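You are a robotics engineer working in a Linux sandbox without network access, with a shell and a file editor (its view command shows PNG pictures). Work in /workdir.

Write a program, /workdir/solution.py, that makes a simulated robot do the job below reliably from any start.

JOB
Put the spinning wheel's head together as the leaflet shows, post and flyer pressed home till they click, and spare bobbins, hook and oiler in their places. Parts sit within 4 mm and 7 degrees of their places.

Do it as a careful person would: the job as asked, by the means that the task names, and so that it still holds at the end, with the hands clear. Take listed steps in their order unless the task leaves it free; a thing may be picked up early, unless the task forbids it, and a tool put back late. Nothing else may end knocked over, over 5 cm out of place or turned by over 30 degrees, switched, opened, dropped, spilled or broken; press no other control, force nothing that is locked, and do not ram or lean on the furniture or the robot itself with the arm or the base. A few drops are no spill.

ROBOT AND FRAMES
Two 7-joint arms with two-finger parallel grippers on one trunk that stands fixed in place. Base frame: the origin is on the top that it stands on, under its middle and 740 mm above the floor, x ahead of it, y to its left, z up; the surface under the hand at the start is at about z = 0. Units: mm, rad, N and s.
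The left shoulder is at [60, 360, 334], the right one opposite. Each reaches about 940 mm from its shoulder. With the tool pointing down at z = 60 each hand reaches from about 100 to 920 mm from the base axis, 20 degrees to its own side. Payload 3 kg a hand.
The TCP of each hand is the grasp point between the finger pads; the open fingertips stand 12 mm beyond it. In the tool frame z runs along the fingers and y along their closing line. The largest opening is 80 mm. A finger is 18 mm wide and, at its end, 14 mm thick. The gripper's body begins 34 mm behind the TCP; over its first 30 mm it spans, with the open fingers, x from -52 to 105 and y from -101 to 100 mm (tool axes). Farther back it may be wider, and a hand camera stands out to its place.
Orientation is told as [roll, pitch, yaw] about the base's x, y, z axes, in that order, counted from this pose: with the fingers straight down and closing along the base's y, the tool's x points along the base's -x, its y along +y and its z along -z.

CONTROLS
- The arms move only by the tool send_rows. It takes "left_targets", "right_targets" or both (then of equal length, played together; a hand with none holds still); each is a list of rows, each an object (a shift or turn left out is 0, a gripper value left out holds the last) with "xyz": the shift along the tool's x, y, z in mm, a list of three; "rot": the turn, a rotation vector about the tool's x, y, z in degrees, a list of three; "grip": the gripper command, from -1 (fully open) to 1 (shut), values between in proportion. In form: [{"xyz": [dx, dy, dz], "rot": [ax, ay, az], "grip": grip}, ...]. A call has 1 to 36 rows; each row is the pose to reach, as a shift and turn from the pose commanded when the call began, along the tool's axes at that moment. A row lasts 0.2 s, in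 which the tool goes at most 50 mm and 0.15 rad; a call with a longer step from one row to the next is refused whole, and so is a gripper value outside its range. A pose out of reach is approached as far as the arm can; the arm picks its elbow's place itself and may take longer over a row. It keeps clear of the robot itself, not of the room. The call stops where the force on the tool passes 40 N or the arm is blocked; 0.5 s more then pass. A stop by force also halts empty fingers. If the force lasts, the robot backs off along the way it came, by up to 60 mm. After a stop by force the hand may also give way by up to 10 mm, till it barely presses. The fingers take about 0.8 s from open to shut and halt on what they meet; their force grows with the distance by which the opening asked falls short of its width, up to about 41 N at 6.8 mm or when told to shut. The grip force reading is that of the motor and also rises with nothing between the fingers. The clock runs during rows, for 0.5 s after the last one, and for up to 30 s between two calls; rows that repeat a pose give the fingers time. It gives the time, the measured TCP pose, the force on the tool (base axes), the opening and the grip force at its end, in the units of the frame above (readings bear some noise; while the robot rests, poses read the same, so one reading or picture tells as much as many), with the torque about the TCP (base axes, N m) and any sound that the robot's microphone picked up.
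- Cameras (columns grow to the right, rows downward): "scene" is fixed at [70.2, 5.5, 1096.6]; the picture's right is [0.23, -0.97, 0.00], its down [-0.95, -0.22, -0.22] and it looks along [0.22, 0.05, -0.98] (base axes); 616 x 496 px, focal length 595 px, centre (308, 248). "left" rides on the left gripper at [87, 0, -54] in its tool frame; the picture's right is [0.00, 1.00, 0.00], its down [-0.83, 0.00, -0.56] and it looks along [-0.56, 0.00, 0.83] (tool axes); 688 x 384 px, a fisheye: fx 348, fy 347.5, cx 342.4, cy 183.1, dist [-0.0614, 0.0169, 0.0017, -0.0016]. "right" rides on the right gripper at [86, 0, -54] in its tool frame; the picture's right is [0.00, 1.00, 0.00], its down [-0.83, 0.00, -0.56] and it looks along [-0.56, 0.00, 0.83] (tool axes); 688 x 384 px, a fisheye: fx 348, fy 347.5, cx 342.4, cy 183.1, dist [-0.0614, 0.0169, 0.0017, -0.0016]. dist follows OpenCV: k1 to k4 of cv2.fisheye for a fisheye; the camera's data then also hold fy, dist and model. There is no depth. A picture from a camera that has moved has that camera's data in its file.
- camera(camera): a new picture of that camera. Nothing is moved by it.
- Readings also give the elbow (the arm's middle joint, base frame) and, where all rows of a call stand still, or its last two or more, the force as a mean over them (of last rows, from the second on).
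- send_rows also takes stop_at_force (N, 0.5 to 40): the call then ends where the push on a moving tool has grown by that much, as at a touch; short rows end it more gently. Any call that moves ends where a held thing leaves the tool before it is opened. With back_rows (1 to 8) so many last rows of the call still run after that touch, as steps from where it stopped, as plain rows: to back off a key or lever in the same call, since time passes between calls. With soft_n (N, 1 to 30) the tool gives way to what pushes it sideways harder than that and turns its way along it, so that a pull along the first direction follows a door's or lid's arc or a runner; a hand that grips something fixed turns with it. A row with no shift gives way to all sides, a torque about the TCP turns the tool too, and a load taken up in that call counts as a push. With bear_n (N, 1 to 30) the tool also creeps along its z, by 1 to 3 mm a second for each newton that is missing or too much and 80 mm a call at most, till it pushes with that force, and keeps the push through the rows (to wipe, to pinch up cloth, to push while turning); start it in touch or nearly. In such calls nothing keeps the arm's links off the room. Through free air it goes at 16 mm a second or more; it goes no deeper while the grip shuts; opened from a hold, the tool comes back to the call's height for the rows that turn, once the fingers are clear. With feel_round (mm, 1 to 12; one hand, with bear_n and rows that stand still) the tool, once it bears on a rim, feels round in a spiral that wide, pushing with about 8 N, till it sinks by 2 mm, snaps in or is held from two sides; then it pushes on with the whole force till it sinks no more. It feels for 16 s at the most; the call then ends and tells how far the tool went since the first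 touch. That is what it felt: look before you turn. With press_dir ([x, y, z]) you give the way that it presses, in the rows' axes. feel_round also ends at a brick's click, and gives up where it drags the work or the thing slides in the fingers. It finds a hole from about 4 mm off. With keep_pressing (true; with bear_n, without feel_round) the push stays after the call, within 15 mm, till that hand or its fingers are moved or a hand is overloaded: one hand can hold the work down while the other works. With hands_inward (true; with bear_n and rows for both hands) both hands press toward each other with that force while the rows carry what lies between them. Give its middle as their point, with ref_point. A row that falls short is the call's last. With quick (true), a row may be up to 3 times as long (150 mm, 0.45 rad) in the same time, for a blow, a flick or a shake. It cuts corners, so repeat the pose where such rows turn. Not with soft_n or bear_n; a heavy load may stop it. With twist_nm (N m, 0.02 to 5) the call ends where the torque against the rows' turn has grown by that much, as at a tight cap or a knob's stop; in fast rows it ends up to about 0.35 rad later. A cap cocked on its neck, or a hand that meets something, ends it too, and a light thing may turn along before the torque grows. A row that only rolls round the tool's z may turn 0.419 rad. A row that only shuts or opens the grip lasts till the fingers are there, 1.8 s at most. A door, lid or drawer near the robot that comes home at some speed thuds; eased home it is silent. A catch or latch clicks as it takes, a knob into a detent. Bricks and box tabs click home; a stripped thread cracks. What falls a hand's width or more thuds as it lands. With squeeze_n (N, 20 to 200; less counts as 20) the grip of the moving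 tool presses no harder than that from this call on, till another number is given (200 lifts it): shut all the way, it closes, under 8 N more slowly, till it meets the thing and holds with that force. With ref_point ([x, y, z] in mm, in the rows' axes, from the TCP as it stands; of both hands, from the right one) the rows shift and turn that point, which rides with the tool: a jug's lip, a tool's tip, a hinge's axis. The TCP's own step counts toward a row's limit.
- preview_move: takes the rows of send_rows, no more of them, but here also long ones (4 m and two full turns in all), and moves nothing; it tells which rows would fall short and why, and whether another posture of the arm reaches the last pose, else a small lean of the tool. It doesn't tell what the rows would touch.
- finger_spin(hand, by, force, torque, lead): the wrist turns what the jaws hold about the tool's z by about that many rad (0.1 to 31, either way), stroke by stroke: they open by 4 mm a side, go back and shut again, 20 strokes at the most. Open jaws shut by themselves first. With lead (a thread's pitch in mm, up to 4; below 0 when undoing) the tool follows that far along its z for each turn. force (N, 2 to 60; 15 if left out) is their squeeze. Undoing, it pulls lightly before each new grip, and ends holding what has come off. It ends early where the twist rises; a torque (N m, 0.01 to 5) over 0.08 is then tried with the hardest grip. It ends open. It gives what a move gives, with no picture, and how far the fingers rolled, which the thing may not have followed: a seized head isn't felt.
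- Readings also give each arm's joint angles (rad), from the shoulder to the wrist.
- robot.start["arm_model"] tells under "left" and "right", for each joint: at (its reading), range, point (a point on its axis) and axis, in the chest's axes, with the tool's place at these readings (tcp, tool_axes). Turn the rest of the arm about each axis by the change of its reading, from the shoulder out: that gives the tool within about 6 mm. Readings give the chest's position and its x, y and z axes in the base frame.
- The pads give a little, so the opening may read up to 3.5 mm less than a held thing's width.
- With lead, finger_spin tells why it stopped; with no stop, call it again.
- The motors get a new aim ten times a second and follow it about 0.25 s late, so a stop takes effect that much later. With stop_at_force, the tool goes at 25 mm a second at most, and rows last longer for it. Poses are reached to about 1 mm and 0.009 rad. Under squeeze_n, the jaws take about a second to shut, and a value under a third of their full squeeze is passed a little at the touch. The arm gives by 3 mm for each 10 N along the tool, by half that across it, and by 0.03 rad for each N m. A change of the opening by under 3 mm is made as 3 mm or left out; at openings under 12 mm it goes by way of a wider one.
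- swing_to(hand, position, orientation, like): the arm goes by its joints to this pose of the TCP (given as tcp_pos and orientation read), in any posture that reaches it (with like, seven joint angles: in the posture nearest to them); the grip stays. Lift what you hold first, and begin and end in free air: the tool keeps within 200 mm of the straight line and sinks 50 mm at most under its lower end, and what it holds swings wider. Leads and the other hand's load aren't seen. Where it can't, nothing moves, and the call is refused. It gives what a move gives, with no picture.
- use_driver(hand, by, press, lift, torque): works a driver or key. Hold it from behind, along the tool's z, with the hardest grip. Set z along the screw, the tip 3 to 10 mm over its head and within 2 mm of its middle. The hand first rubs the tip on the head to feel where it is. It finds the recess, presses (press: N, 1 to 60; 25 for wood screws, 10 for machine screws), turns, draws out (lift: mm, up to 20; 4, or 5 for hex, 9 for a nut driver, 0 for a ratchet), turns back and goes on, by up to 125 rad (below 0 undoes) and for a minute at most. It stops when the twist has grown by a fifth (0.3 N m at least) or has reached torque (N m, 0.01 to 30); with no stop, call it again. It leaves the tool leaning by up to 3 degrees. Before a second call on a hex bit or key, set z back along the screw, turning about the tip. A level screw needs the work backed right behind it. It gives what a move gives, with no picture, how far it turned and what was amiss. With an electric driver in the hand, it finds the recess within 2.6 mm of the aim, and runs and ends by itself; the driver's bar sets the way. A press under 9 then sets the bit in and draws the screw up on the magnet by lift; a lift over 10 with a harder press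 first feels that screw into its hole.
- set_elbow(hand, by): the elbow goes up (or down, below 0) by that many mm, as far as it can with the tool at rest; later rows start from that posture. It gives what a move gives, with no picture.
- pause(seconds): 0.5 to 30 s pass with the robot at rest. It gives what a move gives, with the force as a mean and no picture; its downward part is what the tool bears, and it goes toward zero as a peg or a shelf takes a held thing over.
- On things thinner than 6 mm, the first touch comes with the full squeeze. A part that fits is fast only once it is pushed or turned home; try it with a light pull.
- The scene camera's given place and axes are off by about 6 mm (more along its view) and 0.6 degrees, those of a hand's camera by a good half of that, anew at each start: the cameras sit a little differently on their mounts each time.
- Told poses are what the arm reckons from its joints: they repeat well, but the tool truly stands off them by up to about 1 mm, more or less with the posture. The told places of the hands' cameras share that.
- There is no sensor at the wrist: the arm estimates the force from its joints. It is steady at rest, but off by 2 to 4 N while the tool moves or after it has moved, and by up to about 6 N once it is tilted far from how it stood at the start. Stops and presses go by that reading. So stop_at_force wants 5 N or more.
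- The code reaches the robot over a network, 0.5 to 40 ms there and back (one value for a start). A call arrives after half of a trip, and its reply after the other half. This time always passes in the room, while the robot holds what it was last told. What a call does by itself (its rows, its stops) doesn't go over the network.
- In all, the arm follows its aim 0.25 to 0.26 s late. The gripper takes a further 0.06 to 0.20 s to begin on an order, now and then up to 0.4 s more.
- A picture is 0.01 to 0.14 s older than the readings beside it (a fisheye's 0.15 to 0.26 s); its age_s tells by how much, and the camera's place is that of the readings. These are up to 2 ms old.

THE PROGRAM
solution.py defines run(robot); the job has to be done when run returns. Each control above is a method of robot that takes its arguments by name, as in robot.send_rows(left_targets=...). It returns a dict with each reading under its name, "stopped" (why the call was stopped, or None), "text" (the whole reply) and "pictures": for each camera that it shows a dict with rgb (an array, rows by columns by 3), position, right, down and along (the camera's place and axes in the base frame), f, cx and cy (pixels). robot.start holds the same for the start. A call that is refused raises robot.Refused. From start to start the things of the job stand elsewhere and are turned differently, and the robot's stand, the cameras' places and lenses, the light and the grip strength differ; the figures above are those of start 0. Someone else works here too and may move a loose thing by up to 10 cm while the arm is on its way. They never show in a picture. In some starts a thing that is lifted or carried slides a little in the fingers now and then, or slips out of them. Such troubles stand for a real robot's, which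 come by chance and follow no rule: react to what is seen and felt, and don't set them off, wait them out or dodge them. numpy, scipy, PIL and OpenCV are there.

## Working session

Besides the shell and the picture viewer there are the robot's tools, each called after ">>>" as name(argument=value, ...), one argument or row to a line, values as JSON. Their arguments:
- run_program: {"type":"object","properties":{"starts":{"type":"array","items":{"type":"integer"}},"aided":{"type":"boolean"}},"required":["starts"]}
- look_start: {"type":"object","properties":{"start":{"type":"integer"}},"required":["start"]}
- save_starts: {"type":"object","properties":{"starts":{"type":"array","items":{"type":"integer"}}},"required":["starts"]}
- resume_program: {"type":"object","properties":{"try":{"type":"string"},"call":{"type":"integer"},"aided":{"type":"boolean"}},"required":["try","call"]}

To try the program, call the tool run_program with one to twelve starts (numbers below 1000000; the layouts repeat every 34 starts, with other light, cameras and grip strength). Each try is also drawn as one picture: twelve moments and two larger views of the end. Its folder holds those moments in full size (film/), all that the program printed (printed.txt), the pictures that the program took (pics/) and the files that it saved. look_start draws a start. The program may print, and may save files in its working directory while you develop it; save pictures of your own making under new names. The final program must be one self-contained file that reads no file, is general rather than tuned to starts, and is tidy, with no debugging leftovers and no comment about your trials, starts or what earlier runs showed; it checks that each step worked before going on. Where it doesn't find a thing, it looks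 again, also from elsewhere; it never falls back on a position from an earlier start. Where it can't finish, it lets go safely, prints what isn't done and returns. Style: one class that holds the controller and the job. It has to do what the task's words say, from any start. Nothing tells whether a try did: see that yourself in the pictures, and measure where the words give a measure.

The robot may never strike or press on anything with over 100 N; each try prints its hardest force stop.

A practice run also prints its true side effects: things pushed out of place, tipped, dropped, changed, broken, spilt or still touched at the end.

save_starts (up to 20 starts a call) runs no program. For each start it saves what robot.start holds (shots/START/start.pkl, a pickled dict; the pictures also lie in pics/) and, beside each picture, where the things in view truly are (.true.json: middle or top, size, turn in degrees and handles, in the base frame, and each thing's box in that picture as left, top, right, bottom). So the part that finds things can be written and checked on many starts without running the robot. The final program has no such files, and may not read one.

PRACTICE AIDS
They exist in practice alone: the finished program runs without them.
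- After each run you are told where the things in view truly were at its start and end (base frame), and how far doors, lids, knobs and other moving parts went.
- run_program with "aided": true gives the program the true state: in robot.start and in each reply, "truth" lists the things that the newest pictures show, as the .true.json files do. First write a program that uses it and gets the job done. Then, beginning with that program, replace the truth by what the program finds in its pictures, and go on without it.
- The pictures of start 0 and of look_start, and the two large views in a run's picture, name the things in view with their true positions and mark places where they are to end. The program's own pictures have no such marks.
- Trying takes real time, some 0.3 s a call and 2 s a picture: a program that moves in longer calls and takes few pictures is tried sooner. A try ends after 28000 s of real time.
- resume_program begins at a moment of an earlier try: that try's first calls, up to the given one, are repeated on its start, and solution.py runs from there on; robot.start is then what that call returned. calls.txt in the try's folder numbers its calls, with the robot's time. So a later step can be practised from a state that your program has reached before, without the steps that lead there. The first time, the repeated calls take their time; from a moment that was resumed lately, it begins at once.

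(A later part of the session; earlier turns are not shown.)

```bash
cd /workdir/my; cat log.py devjob.py devsol.py; cat dry.py; cat fake.py | head -120; cat w2.py; cat w1.py
```

```text
"""dev subclass with step logging"""
from devjob import *
import functools, traceback
TRUE={'base':'spinning head base','post':'bearing post','spindle':'whorl spindle','washer':'leather washer','empty bobbin':'empty bobbin','flyer':'wooden flyer','knob':'tension knob','inner pin':'steel bobbin pin','outer pin':'steel bobbin pin','red bobbin':'red wool bobbin','green bobbin':'green wool bobbin','oiler':'yellow oiler','hook':'blue threading hook','spindle board':'spindle parts board','bobbin board':'bobbin board'}
MID={'base':15,'post':52.5,'spindle':61,'flyer':-20,'knob':2,'hook':54,'oiler':40,'spindle board':25,'bobbin board':18}
def f1(v): return '('+' '.join('%.1f'%x for x in np.ravel(v))+')'
def d6(T): return f1(untwist(T)*(1,1,1,57.3,57.3,57.3))
class Log(Dev):
    def __init__(s,robot):
        s.dbg_found=[]; s.depth=0; s.truth={}; s.calls=0
        s.out=open('log.txt','w') if type(robot).__name__!='Fake' else sys.stdout
        import sol
        def tell(*a):
            s.say('>>>',*a)
            if s.out is not sys.stdout: print('%.0f'%s.reply.get('clock',0),*a,flush=True)
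        sol.print=tell
        super().__init__(robot)
    def say(s,*a):
        print('%5.0f #%d v%d'%(s.reply.get('clock',0),sum(v[0] for v in s.robot.t.values()),len(s.views)-1),' '*s.depth,*a,flush=True,file=s.out)
    def snap(s,camera):
        n=len(s.robot.truths); v=super().snap(camera); v.truth=s.robot.truths[-1] if len(s.robot.truths)>n else []; v.on=dict(s.on); v.keep_out=list(s.keep_out); return v
    def err(s,name,T=None):
        """belief minus truth from the last views"""
        T=s.at.get(name) if T is None else T
        if T is None: return ''
        p=spot(T,(0,0,MID.get(name,0)))
        for v in s.views[::-1][:3]:
            c=[t for t in v.truth if t['name']==TRUE[name]]
            if c:
                t=min(c,key=lambda t:np.linalg.norm(p-t['centre']))
                return 'err%s tilt %d'%(f1(p-t['centre']),t['tilt'])+(' dyaw %.1f'%((np.degrees(np.arctan2(T[1,0],T[0,0]))-t['yaw']+180)%360-180) if name not in PARTS else '')
        return ''
    def note(s,reply):
        if reply.get('stopped') or reply.get('heard'):
            s.reply=reply; s.say('   !',str(reply.get('stopped'))[:150],reply.get('heard') or '','F',f1(reply['left_wrist_force']),f1(reply['right_wrist_force']))
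        super().note(reply)
    def fit(s,items,views,*a,**k):
        old=[i.pose for i in items]; super().fit(items,views,*a,**k)
        s.its+=items
        if not s.quiet:
            for i,o in zip(items,old): s.say('fit',i.names[0],d6(inverse(i.axes)@i.pose@inverse(o)@i.axes),'sup %.2f n %d'%(i.support,i.count),s.err(i.names[0],s.arms[i.hand].tool@i.pose if i.hand else i.pose))
    quiet=False; its=[]
    def refit(s,name,views):
        s.quiet=True; s.its=[]; o=s.at[name]
        try: r=super().refit(name,views)
        finally: s.quiet=s.aiming
        if s.aiming and r and s.at[name] is s.its[0].pose: return r
        s.say('refit',name,r,*['%s sup %.2f n %d%s'%(f1((untwist(i.pose@inverse(o)@shift(*spot(o)))-np.r_[spot(o),0,0,0])[[0,1,5]]*(1,1,57.3)),i.support,i.count,'*'*(i.pose is s.at[name])) for i in s.its],s.err(name)); return r
    def find(s,name,views,*a):
        s.quiet=True; t=time.process_time()
        try: r=super().find(name,views,*a)
        finally: s.quiet=False
        s.say('find',name,len(views),*(['%.2f'%r[0].rating,'raised'*int(r[0].raised),f1(spot(r[0].pose)),s.err(name,r[0].pose)] if r else []),' '.join('%.2f'%i.rating for i in r[1:4]),'%.0fs'%(time.process_time()-t)); return r
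    def take(s,arm,name,hold):
        s.tag=name; s.say('TAKE',name,arm.hand,'hold',[h.pose is hold.pose for h in PARTS[name].holds].index(True),hold.askew is not None,f1(hold.pose[:3,3]),f1(hold.pose[:3,2]),hold.width,hold.early)
        super().take(arm,name,hold); s.say('took w %.1f'%arm.width,d6(arm.grip@hold.pose))
    def enter(s,arm,roll,offsets):
        r=super().enter(arm,roll,offsets); s.say('enter',len(offsets),r is not None,'F',f1(arm.force)); return r
    def let_go(s,arm,clear):
        name=arm.load; s.say('let go',name,'F',f1(arm.force),'w %.1f'%arm.width,'rel',f1(spot(inverse(s.place_of(name))@arm.tool@arm.grip))); super().let_go(arm,clear)
    def take_aim(s,arm):
        g=arm.grip; b=s.at['base']; name=arm.load; s.quiet=True; s.its=[]; r=None; s.aiming=True
        try: r=super().take_aim(arm); return r
        finally:
            s.quiet=s.aiming=False; I=s.its[-14:]
            if len(I)==14 and arm.load:
                k=max(range(7),key=lambda k:(I[2*k].evidence+I[2*k+1].evidence)*(1 if k else 1.05))
                s.say('aim',name,r,'W'*s.other(arm).watching,'grip',d6(arm.grip@inverse(g)),'sup %.2f n %d'%(I[2*k].support,I[2*k].count),'base',k,f1(spot(s.at['base'],mouth(name))-spot(b,mouth(name))),'sup %.2f n %d'%(I[2*k+1].support,I[2*k+1].count),s.err(name,arm.tool@arm.grip),s.err('base'))
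    aiming=False
    def in_place(s,name,views):
        r=super().in_place(name,views); s.say('in_place',name,r); return r
    def score(s):
        if not s.robot.truths or s.first_base is None: return
        n=len(s.views); s.setbacks=0; s.snap('scene')
        with suppress(Setback): s.look(s.points_of('base')+60*Z,330,without=s.group('base'))
        T=[t for v in s.views[n:] for t in v.truth]; b=[t for t in T if t['name']==TRUE['base']][0]
        B=shift(*b['centre'][:2])@turn(Z,b['yaw']); out=[]
        for name in PARTS:
            c=[t for t in T if t['name']==TRUE[name]]
            if not c: out.append(name+' unseen'); continue
            p=spot(PLACES[name],(0,0,MID.get(name,0))); t=min(c,key=lambda t:np.linalg.norm(spot(inverse(B),t['centre'])-p)); e=spot(inverse(B),t['centre'])-p
            tilt=min(t['tilt']%90,-t['tilt']%90)
            if np.linalg.norm(e)>2.5 or tilt>3 or name in ON_AXLE: out.append('%s %s'%(name[:4],f1(e))+' tilt %d'%t['tilt']*(tilt>2))
        print('SCORE',out,'base moved %.0f'%np.linalg.norm(spot(B)-spot(s.first_base)),'t %.0f'%s.reply['clock'])
    def work(s):
        try: super().work(); s.score()
        except Exception: traceback.print_exc(file=sys.stdout)
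        finally: s.save()
def traced(name):
    def f(s,*a,**k):
        s.say(name.upper(),*[getattr(x,'hand',x) if not isinstance(x,np.ndarray) else f1(spot(x) if x.shape==(4,4) else x) for x in a if isinstance(x,(str,SimpleNamespace,np.ndarray))]); s.depth+=1
        try: return getattr(super(Log,s),name)(*a,**k)
        finally: s.depth-=1
    setattr(Log,name,f)
for n in ('locate','put','set_down','drag','back_spindle','observe','press_home','see_to','better_base','detour','make_way','lay_aside'): traced(n)
class Drop(Log):
    """lets parts fall while they are carried"""
    def __init__(s,robot,names=None):
        super().__init__(robot); import os,re
        m=re.search(r'start(\d+)',os.getcwd()); h=int(m.group(1)) if m else int(robot.start['pictures']['scene']['rgb'][::7,::7].sum())
        s.rng=np.random.default_rng(h); s.drops=names or list(PARTS)[h%4::4]; s.count=None; print('drops',s.drops,'cwd',os.getcwd()[-20:])
    def put(s,arm):
        if arm.load in s.drops: s.drops.remove(arm.load); s.count=int(s.rng.integers(0,3))
        try: super().put(arm)
        finally: s.count=None
    def drop(s,arm):
        s.count=None; s.say('DROP',arm.load,f1(spot(arm.tool)))
        s.robot.send_rows(**{arm.hand+'_targets':[{'grip':-1}]*2}); s.jaws(arm,0)
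    def travel(s,arm,way):
        if s.count is not None and arm.load and way:
            for k,goal in enumerate(way):
                if k==min(s.count,len(way)-1):
                    super().travel(arm,[arm.joints+(goal-arm.joints)*s.rng.uniform(.2,1)]); s.drop(arm)
                super().travel(arm,[goal])
        else: super().travel(arm,way)
"""dev subclass: truth-based world, logging"""
import sys; sys.path.insert(0,'/workdir/my')
from sol import *
import sol, pickle, time, json
np.set_printoptions(precision=2,suppress=True,linewidth=200)
ON_SB={'spindle':shift(1,-67.5,47)@ALONG_X@shift(z=-61.3),'hook':shift(-75,2.5,6),'inner pin':shift(0,77.5,65),'outer pin':shift(75,77.5,65)}
ON_BB={'washer':shift(-85,-66.7,25)@ALONG_X,'empty bobbin':shift(12.5,-65.5,45.7)@ALONG_X,'red bobbin':shift(70,2.6,62.5),'green bobbin':shift(70,77.6,62.5),'flyer':shift(-16.8,27.3,38)@ALONG_X}
def world_of(things,leaf=None):
    th={t['name']:t for t in things}; W={}
    def P(t,z=0): return shift(t['centre'][0],t['centre'][1],z)@turn(Z,t['yaw'])
    if 'spinning head base' in th: W['base']=P(th['spinning head base'])
    if 'spinning head leaflet' in th and leaf is not None: leaf+=easel(P(th['spinning head leaflet'])@shift(y=-96.5)@turn(Z,90),420)
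    if 'spindle parts board' in th: W['spindle board']=P(th['spindle parts board'])
    elif 'blue threading hook' in th: W['spindle board']=P(th['blue threading hook'])@shift(75,-2)
    if 'bobbin board' in th: W['bobbin board']=P(th['bobbin board'])
    elif 'red wool bobbin' in th: W['bobbin board']=P(th['red wool bobbin'])@shift(-70,-9)
    for b,on in (('spindle board',ON_SB),('bobbin board',ON_BB)):
        if b in W: W.update({n:W[b]@T for n,T in on.items()})
    if 'bearing post' in th:
        t=th['bearing post']; W['post']=P(t,18)@turn(Z,180)@ALONG_X@shift(z=-50.5) if t['tilt'] else P(t,24)
    if 'tension knob' in th:
        t=th['tension knob']; W['knob']=P(t,11)@ALONG_X@shift(z=-2) if t['tilt'] else P(t,18)
    if 'yellow oiler' in th: W['oiler']=P(th['yellow oiler'])
    return W
def layout(n,leaf=None):
    th=[]
    for c in ['scene','left','right']: th+=json.load(open(f'/workdir/shots/{n}/pics/000_{c}.true.json'))['things']
    return world_of(th,leaf)
class Timed:
    def __init__(s,r): s.truths=[]; s.r=r; s.t={}; s.start=r.start; s.Refused=r.Refused
    def __getattr__(s,n):
        def f(**k):
            t=time.time()
            try:
                r=getattr(s.r,n)(**k)
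                if n=='camera' and 'truth' in r: s.truths.append(r['truth'])
                return r
            finally: a=s.t.setdefault(n,[0,0]); a[0]+=1; a[1]+=time.time()-t
        return f
class Dev(Job):
    def __init__(s,robot):
        s.views=[]; s.t0=time.time(); s.tag=''
        super().__init__(Timed(robot))
    def snap(s,camera):
        v=super().snap(camera); v.tag=s.tag; v.at=dict(s.at); v.clock=s.reply['clock']; v.mount=dict(s.mount); s.views.append(v); return v
    def swing(s,arm,joints,halvings=2):
        if halvings==1 and not getattr(s,'told',None) is s.goal:
            s.told=s.goal; o=s.other(arm); way=np.linspace(arm.joints,s.goal,7)
            s.say('REFUSED',arm.hand,arm.joints.tolist(),np.round(s.goal,3).tolist(),o.joints.tolist(),ball_gaps(*s.hull(arm,link_poses(arm,way)),*s.hull(o,link_poses(o,o.joints))).round(),s.arm_gaps(arm,link_poses(arm,way),s.obstacles()).round())
        if halvings==2: s.goal=joints
        if halvings==0: s.say('  refused half')
        super().swing(arm,joints,halvings)
    def save(s):
        print('real',round(time.time()-s.t0),'cpu',round(time.process_time()),{k:(v[0],round(v[1])) for k,v in s.robot.t.items()})
        pickle.dump([{k:x for k,x in vars(v).items() if k not in('image','tint')} for v in s.views],open('views.pkl','wb'))
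import sys; sys.path.insert(0,'/workdir/my')
from log import *
def run(robot):
    Log(robot).work()
"""dry run of the planning and the steps on the kinematic fake: dry.py n,n [v]"""
from log import *
from fake import Fake
import f1 as F
class Dry(Log):
    def __init__(s,n):
        f=Fake(n); s.n=n; super().__init__(f); f.job=s
    def say(s,*a):
        if V or a[0]=='>>>': print('%4.0f'%time.process_time(),len(s.robot.r.log),*a,flush=True)
    def snap(s,camera):
        s.robot.r.log.append(('snap',)); return SimpleNamespace(camera=camera,told=s.arms[camera].tool@CAMERA_MOUNT,tools={h:a.tool for h,a in s.arms.items()})
    def fit(s,items,views,*a,**k):
        for i in items: i.support,i.count,i.evidence=.8,200,.8
    def survey(s):
        w=F.world(s.n); s.at,s.keep_out,s.top=w.at,w.keep_out,w.top; s.on={p:(b,T) for b,seats in SEATS.items() for p,T in seats.items()}
    def locate(s,name,views=()): s.at[name]=shift(300,560,18)
    def skip_to(s,name):
        s.survey(); s.first_base=s.at['base']
        for a in s.arms.values(): s.robot.r.put(a.hand,RESTING)
        s.note(s.robot.r.r)
        for n in list(PARTS)[:list(PARTS).index(name)]: s.on[n]='base',PLACES[n]
        s.move('base',s.at['base'])
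    def take(s,arm,name,hold): s.w=hold.width-.5; super().take(arm,name,hold)
    def jaws(s,arm,width,**k): super().jaws(arm,s.w if 'squeeze_n' in k else width)
    def drag(s,name,handle,holds,pose): s.w=holds[0].width-.5; super().drag(name,handle,holds,pose)
    def press_home(s,*a): pass
    def take_aim(s,arm): s.watch(arm); s.say('aim',s.other(arm).watching); return True
    def save(s): pass
if __name__=='__main__':
    V=len(sys.argv)>2
    for n in map(int,sys.argv[1].split(',')):
        t=time.process_time(); print('==',n); j=Dry(n); j.work(); L=[l[0] for l in j.robot.r.log]
        print('   ',n,{k:L.count(k) for k in set(L)},'cpu %.0f'%(time.process_time()-t),flush=True)
"""kinematic fake robot for offline planning tests"""
from devjob import *
import pickle
class Fake:
    class Refused(Exception): pass
    def __init__(s,n):
        s.start=pickle.load(open(f'/workdir/shots/{n}/start.pkl','rb')); s.r=dict(s.start); s.job=None; s.log=[]
    def put(s,hand,q):
        arm=s.job.arms[hand]; T=link_poses(arm,q)[0,6]
        s.r=dict(s.r); s.r[hand+'_tcp_pos']=spot(T); s.r[hand+'_orientation']=Rotation.from_matrix(T[:3,:3]@POINTING_DOWN).as_euler('xyz'); s.r[hand+'_joint angles']=np.array(q); s.r['stopped']=None
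    def swing_to(s,hand,position,orientation,like):
        s.put(hand,like); s.log.append(('swing',hand)); return s.r
    def send_rows(s,**k):
        s.log.append(('rows',))
        for hand in HANDS:
            rows=k.get(hand+'_targets')
            if rows:
                arm=s.job.arms[hand]; T0=link_poses(arm,arm.joints)[0,6]
                way=follow(arm,arm.joints,[T0@twist(np.r_[r.get('xyz',[0,0,0]),np.radians(r.get('rot',[0,0,0]))]) for r in rows])
                s.put(hand,way[-1])
                if 'grip' in rows[-1]: s.r[hand+'_gripper_width']=40*(1-rows[-1]['grip'])
        return s.r
from vt import *
import glob
ims=[]; seen=set()
for f in sorted(glob.glob('../runs/*/views.pkl'))[::-1]:
    run=f.split('/')[2]; n=int(run.split('start')[1])
    if int(run[:3])<14: continue
    ds=pickle.load(open(f,'rb'))[:8]
    if len(ds)<8 or 'links' not in ds[0]: continue
    vs=[]
    for d in ds:
        v=SimpleNamespace(**d); v.image=v.rgb; v.tint=tints(v.rgb); vs.append(v)
    j=job(n); j.at={}
    for v in vs: j.table_tint.setdefault(v.camera,table_tint(v.rgb))
    grid=chart(((500,900),(-1000,1200)),5)
    masks=[silhouettes(v,j.eye(v),j.bodies(v)) for v in vs]
    like,w=j.overhead(vs,masks,grid,'table',0)
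    bare=np.max(like*(w>0.05),0)>0.5; known=w.max(0)>0.05
    far=np.array([grid[np.flatnonzero(c)[-1],0,0] if c.any() else 0 for c in ndimage.binary_opening(bare,np.ones((5,3))).T])
    print(run,n%34,np.percentile(far[far>0],(50,70,85,95,100)),flush=True)
    im=np.dstack([bare*255,known*80,known*80]).astype(np.uint8)[::-1,::-1].copy(); cv2.putText(im,'%d %d'%(n,n%34),(5,15),0,.5,(255,255,255),1); ims.append(im)
tile(ims[:48],4,'v.png')
from vt import *
import json, glob
from PIL import Image
def pic(f):
    d=json.load(open(f[:-4]+'.json')); d['rgb']=np.array(Image.open(f).convert('RGB')); v=read_picture(d); v.tint=tints(v.rgb); return v
def back(v,px,z):
    p=(np.array(px,float)-v.centre)/v.focal; r=np.linalg.norm(p)
    if v.lens is not None:
        th=np.linspace(0,1.4,2000); t=np.interp(r,bend(v.lens,th),th); d=np.r_[p/r*np.sin(t),np.cos(t)]
    else: d=np.r_[p,1]
    d=v.told[:3,:3]@d; return spot(v.told)+d*(z-v.told[2,3])/d[2]
if __name__=='__main__':
    v=pic('../runs/029_start115/pics/158_left.png')
    print('table corner',back(v,(287,277),0),back(v,(10,218),0),back(v,(400,5),0),'room corner',back(v,(440,238),-740),back(v,(322,222),-740),back(v,(520,40),-740))
    ims=[]
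    for n in range(34):
        v=pic(f'../shots/{n}/pics/000_scene.png')
        g=chart(((400,900),(-1000,1000)),5); P=np.dstack([g,np.zeros(g.shape[:2])])
        px=project(v,carry(inverse(v.told),P.reshape(-1,3))).reshape(g.shape)
        im=sample(v.rgb,px)*in_picture(v,px)[...,None]; im=np.ascontiguousarray(im[::-1,::-1].astype(np.uint8))
        for x in (650,700,750,800): im[int((895-x)/5),::4]=(0,255,255)
        cv2.putText(im,str(n),(5,15),0,.5,(255,255,255),1); ims.append(im)
    tile(ims,4,'v.png')
```

```bash
cd /workdir; cp -r my/src my/src_032; grep -h SCORE runs/02[5-8]*/printed.txt | cut -c1-220; ls runs/028_start105; for r in runs/028_start105 runs/028_start115 runs/028_start118; do grep -A22 "PUT" $r/log.txt | grep -B14 -A3 "let go flyer" | cut -c1-200; echo; done
```

```text
SCORE ['washer (4.2 0.8 -2.0) tilt 91', 'empty bobbin (4.2 0.9 -3.0) tilt 89', 'flyer (1.1 1.3 -3.0) tilt 91'] base moved 0 t 794
SCORE ['washer (1.5 -0.7 -2.0) tilt 91', 'empty bobbin (1.2 0.6 -3.0) tilt 89', 'flyer (0.4 -0.0 -3.0) tilt 91'] base moved 21 t 894
    print('SCORE',out,'base moved %.0f'%np.linalg.norm(spot(B)-spot(s.first_base)),'t %.0f'%s.reply['clock'])
SCORE ['empty bobbin (1.5 -0.5 -3.0) tilt 91', 'flyer (-0.8 -0.5 -3.0) tilt 91'] base moved 40 t 890
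SCORE ['spin (-1.2 -0.4 -2.0)', 'wash (3.2 -0.6 -2.0)', 'empt (3.3 0.5 -3.0)', 'flye (-0.1 0.1 -3.0)'] base moved 1 t 1170
SCORE ['spin (-1.0 -0.1 -2.0)', 'wash (1.4 0.3 -2.0)', 'empt (1.7 -0.2 -3.0)', 'flye (-0.7 -0.1 -3.0)'] base moved 2 t 1474
SCORE ['spin (-2.4 -0.3 -2.0)', 'wash (2.1 -0.7 -2.0)', 'empt (2.1 -0.3 -3.0)', 'flye (-1.4 -0.1 -3.0)'] base moved 46 t 996
SCORE ['spin (-1.2 0.4 -2.0)', 'wash (4.1 -0.0 -2.0)', 'empt (3.7 0.0 -3.0)', 'flye (0.2 0.2 -3.0)'] base moved 1 t 980
SCORE ['spin (-1.2 0.2 -2.0)', 'wash (-0.3 0.4 -2.0)', 'empt (0.1 0.5 -3.0)', 'flye (-0.7 0.2 -3.0)', 'oile (-1.5 149.0 -34.0)', 'hook (-299.3 68.3 1.0)'] base moved 7 t 1150
SCORE ['spin (-1.8 0.0 -2.0)', 'wash (0.4 -0.1 -2.0)', 'empt (0.4 0.6 -3.0)', 'flye (-0.5 0.9 -3.0)'] base moved 100 t 1235
calls.txt
film
film.png
log.txt
pics
printed.txt
solution.py
views.pkl
  497 #185 v40   fit empty bobbin (0.8 1.1 2.8 -0.4 -0.4 0.0) sup 0.38 n 685 err(0.1 -0.9 2.2) tilt 89
  497 #185 v40   in_place empty bobbin True
  497 #185 v40  SEE_TO flyer
  497 #185 v40   TAKE flyer right hold 14 False (3.9 -0.7 32.3) (-1.0 0.2 0.2) 16 0.0
  508 #191 v41   refit bobbin board True (-0.4 -0.8 0.1) sup 0.30 n 2932 (-0.7 -1.5 -0.3) sup 0.45 n 2884* err(-0.5 -0.7 -0.5) tilt 0 dyaw -0.4
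  508 #191 v41   fit flyer (0.5 -0.9 -0.1 0.2 -0.2 -1.2) sup 0.35 n 553 err(-2.1 -0.4 -0.5) tilt 90
  513 #195 v41   took w 14.8 (0.4 -0.0 -0.3 0.0 0.0 0.0)
  513 #195 v41   PUT right
  518 #197 v41    BACK_SPINDLE
  525 #203 v43    aim flyer True  grip (-1.6 0.1 -0.3 -0.3 -1.3 0.5) sup 0.62 n 229 base 0 (0.2 -0.3 0.0) sup 0.59 n 149 err(0.3 0.4 0.6) tilt 90 err(-0.2 0.5 -0.0) tilt 0 dyaw 0.2
  534 #207 v45    refit base True (-0.0 -0.4 0.1) sup 0.65 n 2267* (0.0 -0.5 0.1) sup 0.64 n 2269 err(-0.2 0.1 -0.1) tilt 0 dyaw 0.3
  534 #207 v45    enter 1 True F (0.2 -0.6 -2.4)
  537 #208 v45    PRESS_HOME right (0.1 1.0 -0.0) left
  546 #216 v45        ! None snap F (2.4 15.4 0.9) (-1.2 -13.8 -1.7)
  552 #219 v45    let go flyer F (-1.6 0.6 -2.2) w 14.8 rel (1.5 1.4 0.1)
  555 #222 v46   refit base True (-0.4 -0.5 0.1) sup 0.44 n 1330* (-0.4 -0.5 0.1) sup 0.44 n 1330 err(0.3 0.7 -0.1) tilt 0 dyaw 0.3
  555 #222 v46   fit flyer (-0.0 -0.1 0.4 0.2 -0.6 0.0) sup 0.43 n 506 err(-0.7 -0.2 2.6) tilt 91
  555 #222 v46   in_place flyer True

  647 #242 v46    TAKE flyer left hold 35 False (7.0 38.2 -25.0) (-1.0 0.0 0.0) 10.5 None
  663 #244 v47    refit bobbin board True (0.2 0.3 0.1) sup 0.53 n 2682* (0.7 0.4 -0.2) sup 0.50 n 2674 err(0.5 -0.8 0.3) tilt 0 dyaw 0.1
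  663 #244 v47    fit flyer (1.0 -0.5 -0.2 0.3 -0.7 -0.2) sup 0.64 n 959 err(-0.1 -1.4 0.3) tilt 90
--
 1093 #377 v68   PUT left
 1106 #383 v68    OBSERVE
 1110 #387 v70    aim flyer True W grip (0.3 0.2 -0.2 -1.4 0.4 -0.3) sup 0.52 n 2192 base 0 (2.2 0.4 0.2) sup 0.58 n 117 err(0.3 -1.5 0.5) tilt 90 err(0.6 -0.8 0.0) tilt 0 dyaw 0.1
 1110 #387 v70    BACK_SPINDLE
 1130 #395 v72    refit base True (-0.4 0.3 0.2) sup 0.37 n 2850 (-1.3 0.2 0.6) sup 0.63 n 2927* err(-0.7 -0.6 -0.2) tilt 0 dyaw 0.7
 1130 #395 v72    aim flyer True  grip (0.0 -0.1 0.1 -0.2 -0.0 -0.0) sup 0.49 n 1886 base 0 (-0.8 -0.1 0.0) sup 0.67 n 161 err(0.1 -1.7 1.3) tilt 89 err(-1.0 -0.6 0.1) tilt 0 dyaw 0.7
 1140 #399 v74    refit base True (0.1 0.0 -0.1) sup 0.58 n 3397* (0.1 -0.2 -0.3) sup 0.62 n 3393 err(-1.0 -0.6 -0.0) tilt 0 dyaw 0.6
 1140 #399 v74    enter 1 True F (-2.0 -0.5 -1.5)
 1142 #400 v74    PRESS_HOME left (-0.1 1.0 0.0) right
 1149 #406 v74        ! None snap F (1.2 -14.6 -1.7) (-1.5 15.2 5.4)
 1154 #409 v74    let go flyer F (-2.7 -0.7 -1.9) w 14.9 rel (-1.7 -1.0 1.7)
 1156 #412 v75   refit base True (0.1 -0.6 -0.0) sup 0.34 n 2128* (1.1 -1.6 -0.6) sup 0.36 n 2134 err(0.1 0.8 -0.2) tilt 0 dyaw 0.6
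 1156 #412 v75   fit flyer (1.8 0.0 0.2 0.4 0.6 0.0) sup 0.54 n 965 err(0.9 -0.4 1.2) tilt 91
 1156 #412 v75   in_place flyer True

  510 #194 v46   in_place empty bobbin True
  510 #194 v46  SEE_TO flyer
  510 #194 v46   TAKE flyer left hold 12 False (3.9 0.0 32.3) (-1.0 0.0 0.2) 16 0.0
  528 #202 v47   refit bobbin board True (-0.5 -0.1 -0.1) sup 0.45 n 2905* (-1.0 -0.1 -0.2) sup 0.46 n 2927 err(1.5 -1.9 -0.6) tilt 0 dyaw -0.1
  528 #202 v47   fit flyer (-0.5 0.1 -0.0 0.1 -0.1 -0.2) sup 0.46 n 548 err(0.8 -2.6 -0.7) tilt 90
  536 #206 v47   took w 15.0 (0.6 0.0 -0.3 0.0 0.0 0.0)
  536 #206 v47   PUT left
  545 #209 v47    BACK_SPINDLE
  555 #215 v49    aim flyer True  grip (0.0 0.9 -0.8 -0.3 -0.5 0.1) sup 0.70 n 217 base 0 (-0.5 -0.1 0.0) sup 0.62 n 166 err(-1.0 1.5 1.4) tilt 90 err(-0.9 1.6 -0.0) tilt 0 dyaw 0.2
  568 #219 v51    refit base True (-0.2 0.0 0.0) sup 0.71 n 2386* (1.0 -1.7 0.1) sup 0.68 n 2389 err(-0.0 0.6 0.2) tilt 0 dyaw 0.2
  568 #219 v51    enter 1 True F (0.4 2.7 -1.7)
  572 #220 v51       ! stopped in row 3 (left hand): the force on the tool changed by as much as was asked; the commanded pose now lies on the row's line, as far along as th  F (-2.6 3.8 -2.3) (0.4 -2
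  572 #220 v51    PRESS_HOME left (0.6 -0.8 -0.0) right
  612 #227 v51        ! None snap F (-7.9 11.5 -1.5) (6.6 -11.6 1.9)
  617 #230 v51    let go flyer F (0.6 1.0 -1.0) w 15.0 rel (1.8 -0.8 1.5)
  619 #233 v52   refit base True (-0.2 -0.3 0.2) sup 0.51 n 1404* (-1.1 1.6 0.5) sup 0.48 n 1428 err(-0.3 -0.6 0.1) tilt 0 dyaw 0.4
  619 #233 v52   fit flyer (0.0 -0.5 0.5 -0.1 0.1 0.0) sup 0.31 n 536 err(-0.2 0.1 3.1) tilt 91
  619 #233 v52   in_place flyer True
```

```bash
cd /workdir/my; cat vt.py; cat f5.py; cat ft.py | head -60; ls ../runs/*/views.pkl | wc -l; du -sh ../runs; df -h /workdir | tail -1
```

```text
"""offline vision test helpers"""
import sys; sys.path.insert(0,'/workdir/my')
from sol import *
import sol, pickle, time
from lib import tile, rmat
np.set_printoptions(precision=3,suppress=True,linewidth=200)
def view_of(l):
    v=read_picture(l['pic']); v.camera=l['hand']; st=l['st']; v.tools={}
    for h in HANDS:
        T=shift(*st[h+'_tcp_pos']); T[:3,:3]=rmat(st[h+'_orientation']); v.tools[h]=T
    if v.camera in HANDS: v.tools[v.camera]=v.told@inverse(CAMERA_MOUNT)
    v.widths={h:st[h+'_gripper_width'] for h in HANDS}; v.rgb=l['pic']['rgb']
    return v
def item(name,T,sigma=(5,5,0,0,0,.05),hand=None,only=None,model=None,axes=None):
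    return SimpleNamespace(name=name,model=model or MODELS[name],pose=T,hand=hand,only=only,sigma=np.array(sigma,float),axes=shift(*T[:3,3]) if axes is None else axes)
def overlay(job,views,idx,scale=2,crop=None,pad=15,only=None):
    ims=[]
    for v in idx:
        im=cv2.resize(np.clip(views[v].rgb*1.25,0,255).astype(np.uint8),None,fx=scale,fy=scale,interpolation=cv2.INTER_CUBIC); allp=[]
        for vv,i,line,miss,clear,slope in job.dbg:
            if vv!=v or (only is not None and i not in only): continue
            allp.append(line.pixels)
            for p,m,c in list(zip(line.pixels,miss,clear))[::2]:
                q=((p+.5)*scale).astype(int)
                im[q[1]-(scale>2):q[1]+1,q[0]-(scale>2):q[0]+1]=(0,255,0) if abs(m)<1 and c>.3 else (0,200,255)
        if crop and allp:
            p=np.vstack(allp); a=np.maximum(p.min(0)-pad,0)*scale; b=(p.max(0)+pad)*scale
            im=im[int(a[1]):int(b[1]),int(a[0]):int(b[0])]
        ims.append(im[::-1,::-1] if views[v].lens is not None else im)
    return ims
def chains(job,i):
    acc={}
    for vv,ii,line,miss,clear,slope in job.dbg:
        if ii!=i: continue
        mm=miss/np.linalg.norm(slope,axis=1)
        for r in np.unique(line.run):
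            k=(line.run==r)&(clear>.4)&(line.weight>.9)
            if k.sum()>5: acc.setdefault(tuple(np.round(line.points[line.run==r][:,2].mean(keepdims=True)).astype(int))+(int(r),),[]).append(np.median(mm[k]))
    print({(int(k[0]),k[1]):'%.2f(%d)'%(np.median(v),len(v)) for k,v in sorted(acc.items())})
def load(run):
    vs=[]
    for d in pickle.load(open(f'/workdir/runs/{run}/views.pkl','rb')):
        v=SimpleNamespace(**d); v.image=cv2.GaussianBlur(v.rgb.astype(np.float32),(0,0),0.7); v.tint=tints(v.rgb); vs.append(v)
    return vs
def job(n):
    from fake import Fake, layout
    f=Fake(n%34); j=Job(f); f.job=j; j.at=layout(n%34); return j
from f1 import *
for n in map(int,sys.argv[1].split(',')):
    j=world(n); b=j.at['base']; t=time.time(); print('%2d (%d,%d,%d)'%(n,b[0,3],b[1,3],np.degrees(np.arctan2(b[1,0],b[0,0]))),end=' ')
    for name in ('post','spindle'): j.at[name]=j.place_of(name)
    face=j.at['spindle']@shift(z=-24)
    print('solo',[a.hand[0] for a in j.arms.values() if next(j.push_stations(a,face@shift(z=-8),8,['spindle']),None)],end=' ')
    for name in ('washer','empty bobbin','flyer'):
        out=''
        for B in j.arms.values():
            A=j.other(B); res='-'; cands=[]
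            for h in PARTS[name].holds:
                if h.early is None: continue
                pk=next(j.pick_stations(B,name,h),None)
                for k,st in zip(range(3),j.place_stations(B,name,h,inverse(h.pose))): cands.append((st.cost+h.cost+(pk.cost if pk else 100),st))
            for k,(c,st) in enumerate(sorted(cands,key=lambda c:c[0])[:25]):
                res='s' if res=='-' else res
                way=follow(B,st.joints,st.path)
                if next(j.push_stations(A,face@shift(z=-8),8,['spindle'],way[[0,4,6]]),None): res=(B.hand[0].upper() if c<100 else B.hand[0])+str(k); break
            out+=res+' '
        print(name[:2]+':'+out,end=' ')
        j.at[name]=j.place_of(name)
    print('%.0fs'%(time.time()-t),flush=True)
"""run solution.py on the kinematic fake first"""
import sys,runpy; sys.path.insert(0,'/workdir/my')
import devjob; from fake import Fake
f=Fake(int(sys.argv[1])); init=devjob.Dev.__init__
def patched(s,r): init(s,r); f.job=s
devjob.Dev.__init__=patched; f.preview_move=lambda **k:{'text':''}
runpy.run_path('/workdir/solution.py')['run'](f); print('ok',len(f.log))
50
2.7G	../runs
/dev/vda        252G  4.3G   77G   6% /
```

```bash
cd /workdir/my; grep -n "ROOM" -r src/*.py *.py | grep -v "^sol.py\|^final.py" | cut -c1-170; cat f1.py | head -30; head -c 1500 ../runs/028_start105/calls.txt; grep -o "gripper_width[^,]*" ../runs/028_start105/calls.txt | head
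```

```text
src/4_arm.py:40:ROOM = ([box((-70, 800), (-3000, 3000), (-100, 0), 'table'), box((745, 900), (-3000, 3000), (-100, 2000), 'wall'),
src/4_arm.py:46:TRUNK = pack([(np.eye(4), ROOM[2:])])
src/5_job.py:110:    def obstacles(self, without=(), more=(), room=ROOM):
src/6_see.py:18:        placed = [(np.eye(4), ROOM[2:])] + [(T, MODELS[name].solids) for name, T in self.at.items() if name not in without]
src/6_tfind.py:141:        things = self.obstacles(room=ROOM[2:])
src/7_handle.py:75:        others = self.obstacles([name], room=ROOM[1:])
src/7_handle.py:127:        others = self.obstacles(self.group('base'), room=ROOM[1:])
c6.py:3:mast=pack([(np.eye(4),ROOM[4:5])])
f2.py:5:    groups={'room%d'%i:[(np.eye(4),[s])] for i,s in enumerate(ROOM)}; groups['keep']=[(np.eye(4),j.keep_out)]
f4.py:4:body=pack([(np.eye(4),ROOM[5:])])
rails.py:14:        l=j.traced(v,v.told@v.mount[v.camera],m,v.at['bobbin board'],pack([(np.eye(4),ROOM[2:3])]),3)
t11.py:9:names=['room']*len(ROOM)+[k for k in j.at for s in MODELS[k].solids]
t16.py:5:body=pack([(np.eye(4),ROOM[2:])]); 
top.py:7:    for n,T,ss in [('',np.eye(4),ROOM[2:]+j.keep_out)]+[(n,T,MODELS[n].solids) for n,T in sorted(j.at.items(),key=lambda x:x[0] in PARTS)]:
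from devjob import *
from fake import Fake
def world(n):
    f=Fake(n); j=Job(f); f.job=j; leaf=[]; j.at=layout(n,leaf); j.keep_out=leaf
    if not leaf: j.keep_out=easel(shift(525,j.at['base'][1,3]+60),420)
    if n==8: j.at['knob']=shift(124,499,18)
    b=j.at['bobbin board']; j.keep_out.append(slab(200,500,105,'other',at=shift(330,b[1,3]-190-250)))
    for a in j.arms.values(): f.put(a.hand,RESTING)
    j.note(f.r); return j
if __name__=='__main__':
  for n in map(int,sys.argv[1].split(',')):
    j=world(n); b=j.at['base']; t=time.time(); print('%2d (%d,%d,%d)'%(n,b[0,3],b[1,3],np.degrees(np.arctan2(b[1,0],b[0,0]))),end=' ')
    for name,part in PARTS.items():
        if name in j.at:
            out=''
            for arm in j.arms.values():
                pk=[next(j.pick_stations(arm,name,h),None) is not None for h in part.holds]
                pl=[h.early is not None and next(j.place_stations(arm,name,h,inverse(h.pose)),None) is not None for h in part.holds]
                both_=sum(a and b for a,b in zip(pk,pl))
                out+=arm.hand[0].upper() if both_ else ('x' if any(pk) and any(pl) else 'p' if any(pk) else 'q' if any(pl) else '-')
            print(name[:2]+name.split()[-1][0]*(' ' in name)+':'+out+('!' if out==out.lower() else ''),end=' ')
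        j.at[name]=j.place_of(name)
    print('%.0fs'%(time.time()-t),flush=True)
1 2.7 s swing_to
2 2.7 s camera
3 9.2 s swing_to
4 9.2 s camera
5 14.1 s swing_to
6 14.1 s camera
7 16.7 s swing_to
8 16.7 s camera
9 21.8 s swing_to
10 21.8 s camera
11 24.2 s swing_to
12 24.2 s camera
13 27.6 s swing_to
14 27.6 s camera
15 27.6 s camera
16 59.4 s swing_to
17 59.4 s camera
18 63.1 s swing_to
19 63.1 s camera
20 66.2 s swing_to
21 66.2 s camera
22 68.4 s swing_to
23 70.5 s swing_to
24 73.3 s swing_to
25 76.0 s swing_to
26 76.0 s camera
27 78.5 s swing_to
28 81.5 s swing_to
29 81.5 s camera
30 83.7 s swing_to
31 86.1 s swing_to
32 86.2 s camera
33 117.4 s swing_to
34 122.0 s swing_to
35 122.0 s camera
36 143.9 s swing_to
37 145.8 s swing_to
38 145.8 s camera
39 166.6 s swing_to
40 166.6 s camera
41 191.3 s send_rows
42 192.7 s swing_to
43 194.2 s swing_to
44 195.5 s swing_to
45 195.5 s camera
46 198.4 s swing_to
47 198.4 s camera
48 211.5 s swing_to
49 211.5 s camera
50 217.3 s swing_to
51 217.3 s camera
52 223.8 s send_rows
53 225.6 s swing_to
54 228.3 s swing_to
55 229.9 s swing_to
56 232.4 s swing_to
57 234.6 s swing_to
58 236.7 s swing_to
59 238.4 s swing_to
60 238.4 s camera
61 239.6 s send_rows
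62 240.9 s send_rows
63 242.2 s send_rows
64 243.3 s send_rows
65 244.4 s swing_to
66 247.7 s swing_to
67 250.4 s swing_to
68 252.8 s swing_to
69 255.2 s swing_to
70 280.8 s swing_to
71 283.3 s swing_to
72 285.7 s swing_to
73 288.0 s swing_to
74 288.1 s camera
75 288.1 s camera
76 292.1 s send_rows
77 294.0 s send_rows
78 296.0 s send_rows
79 296.9 s send_rows
80 
```

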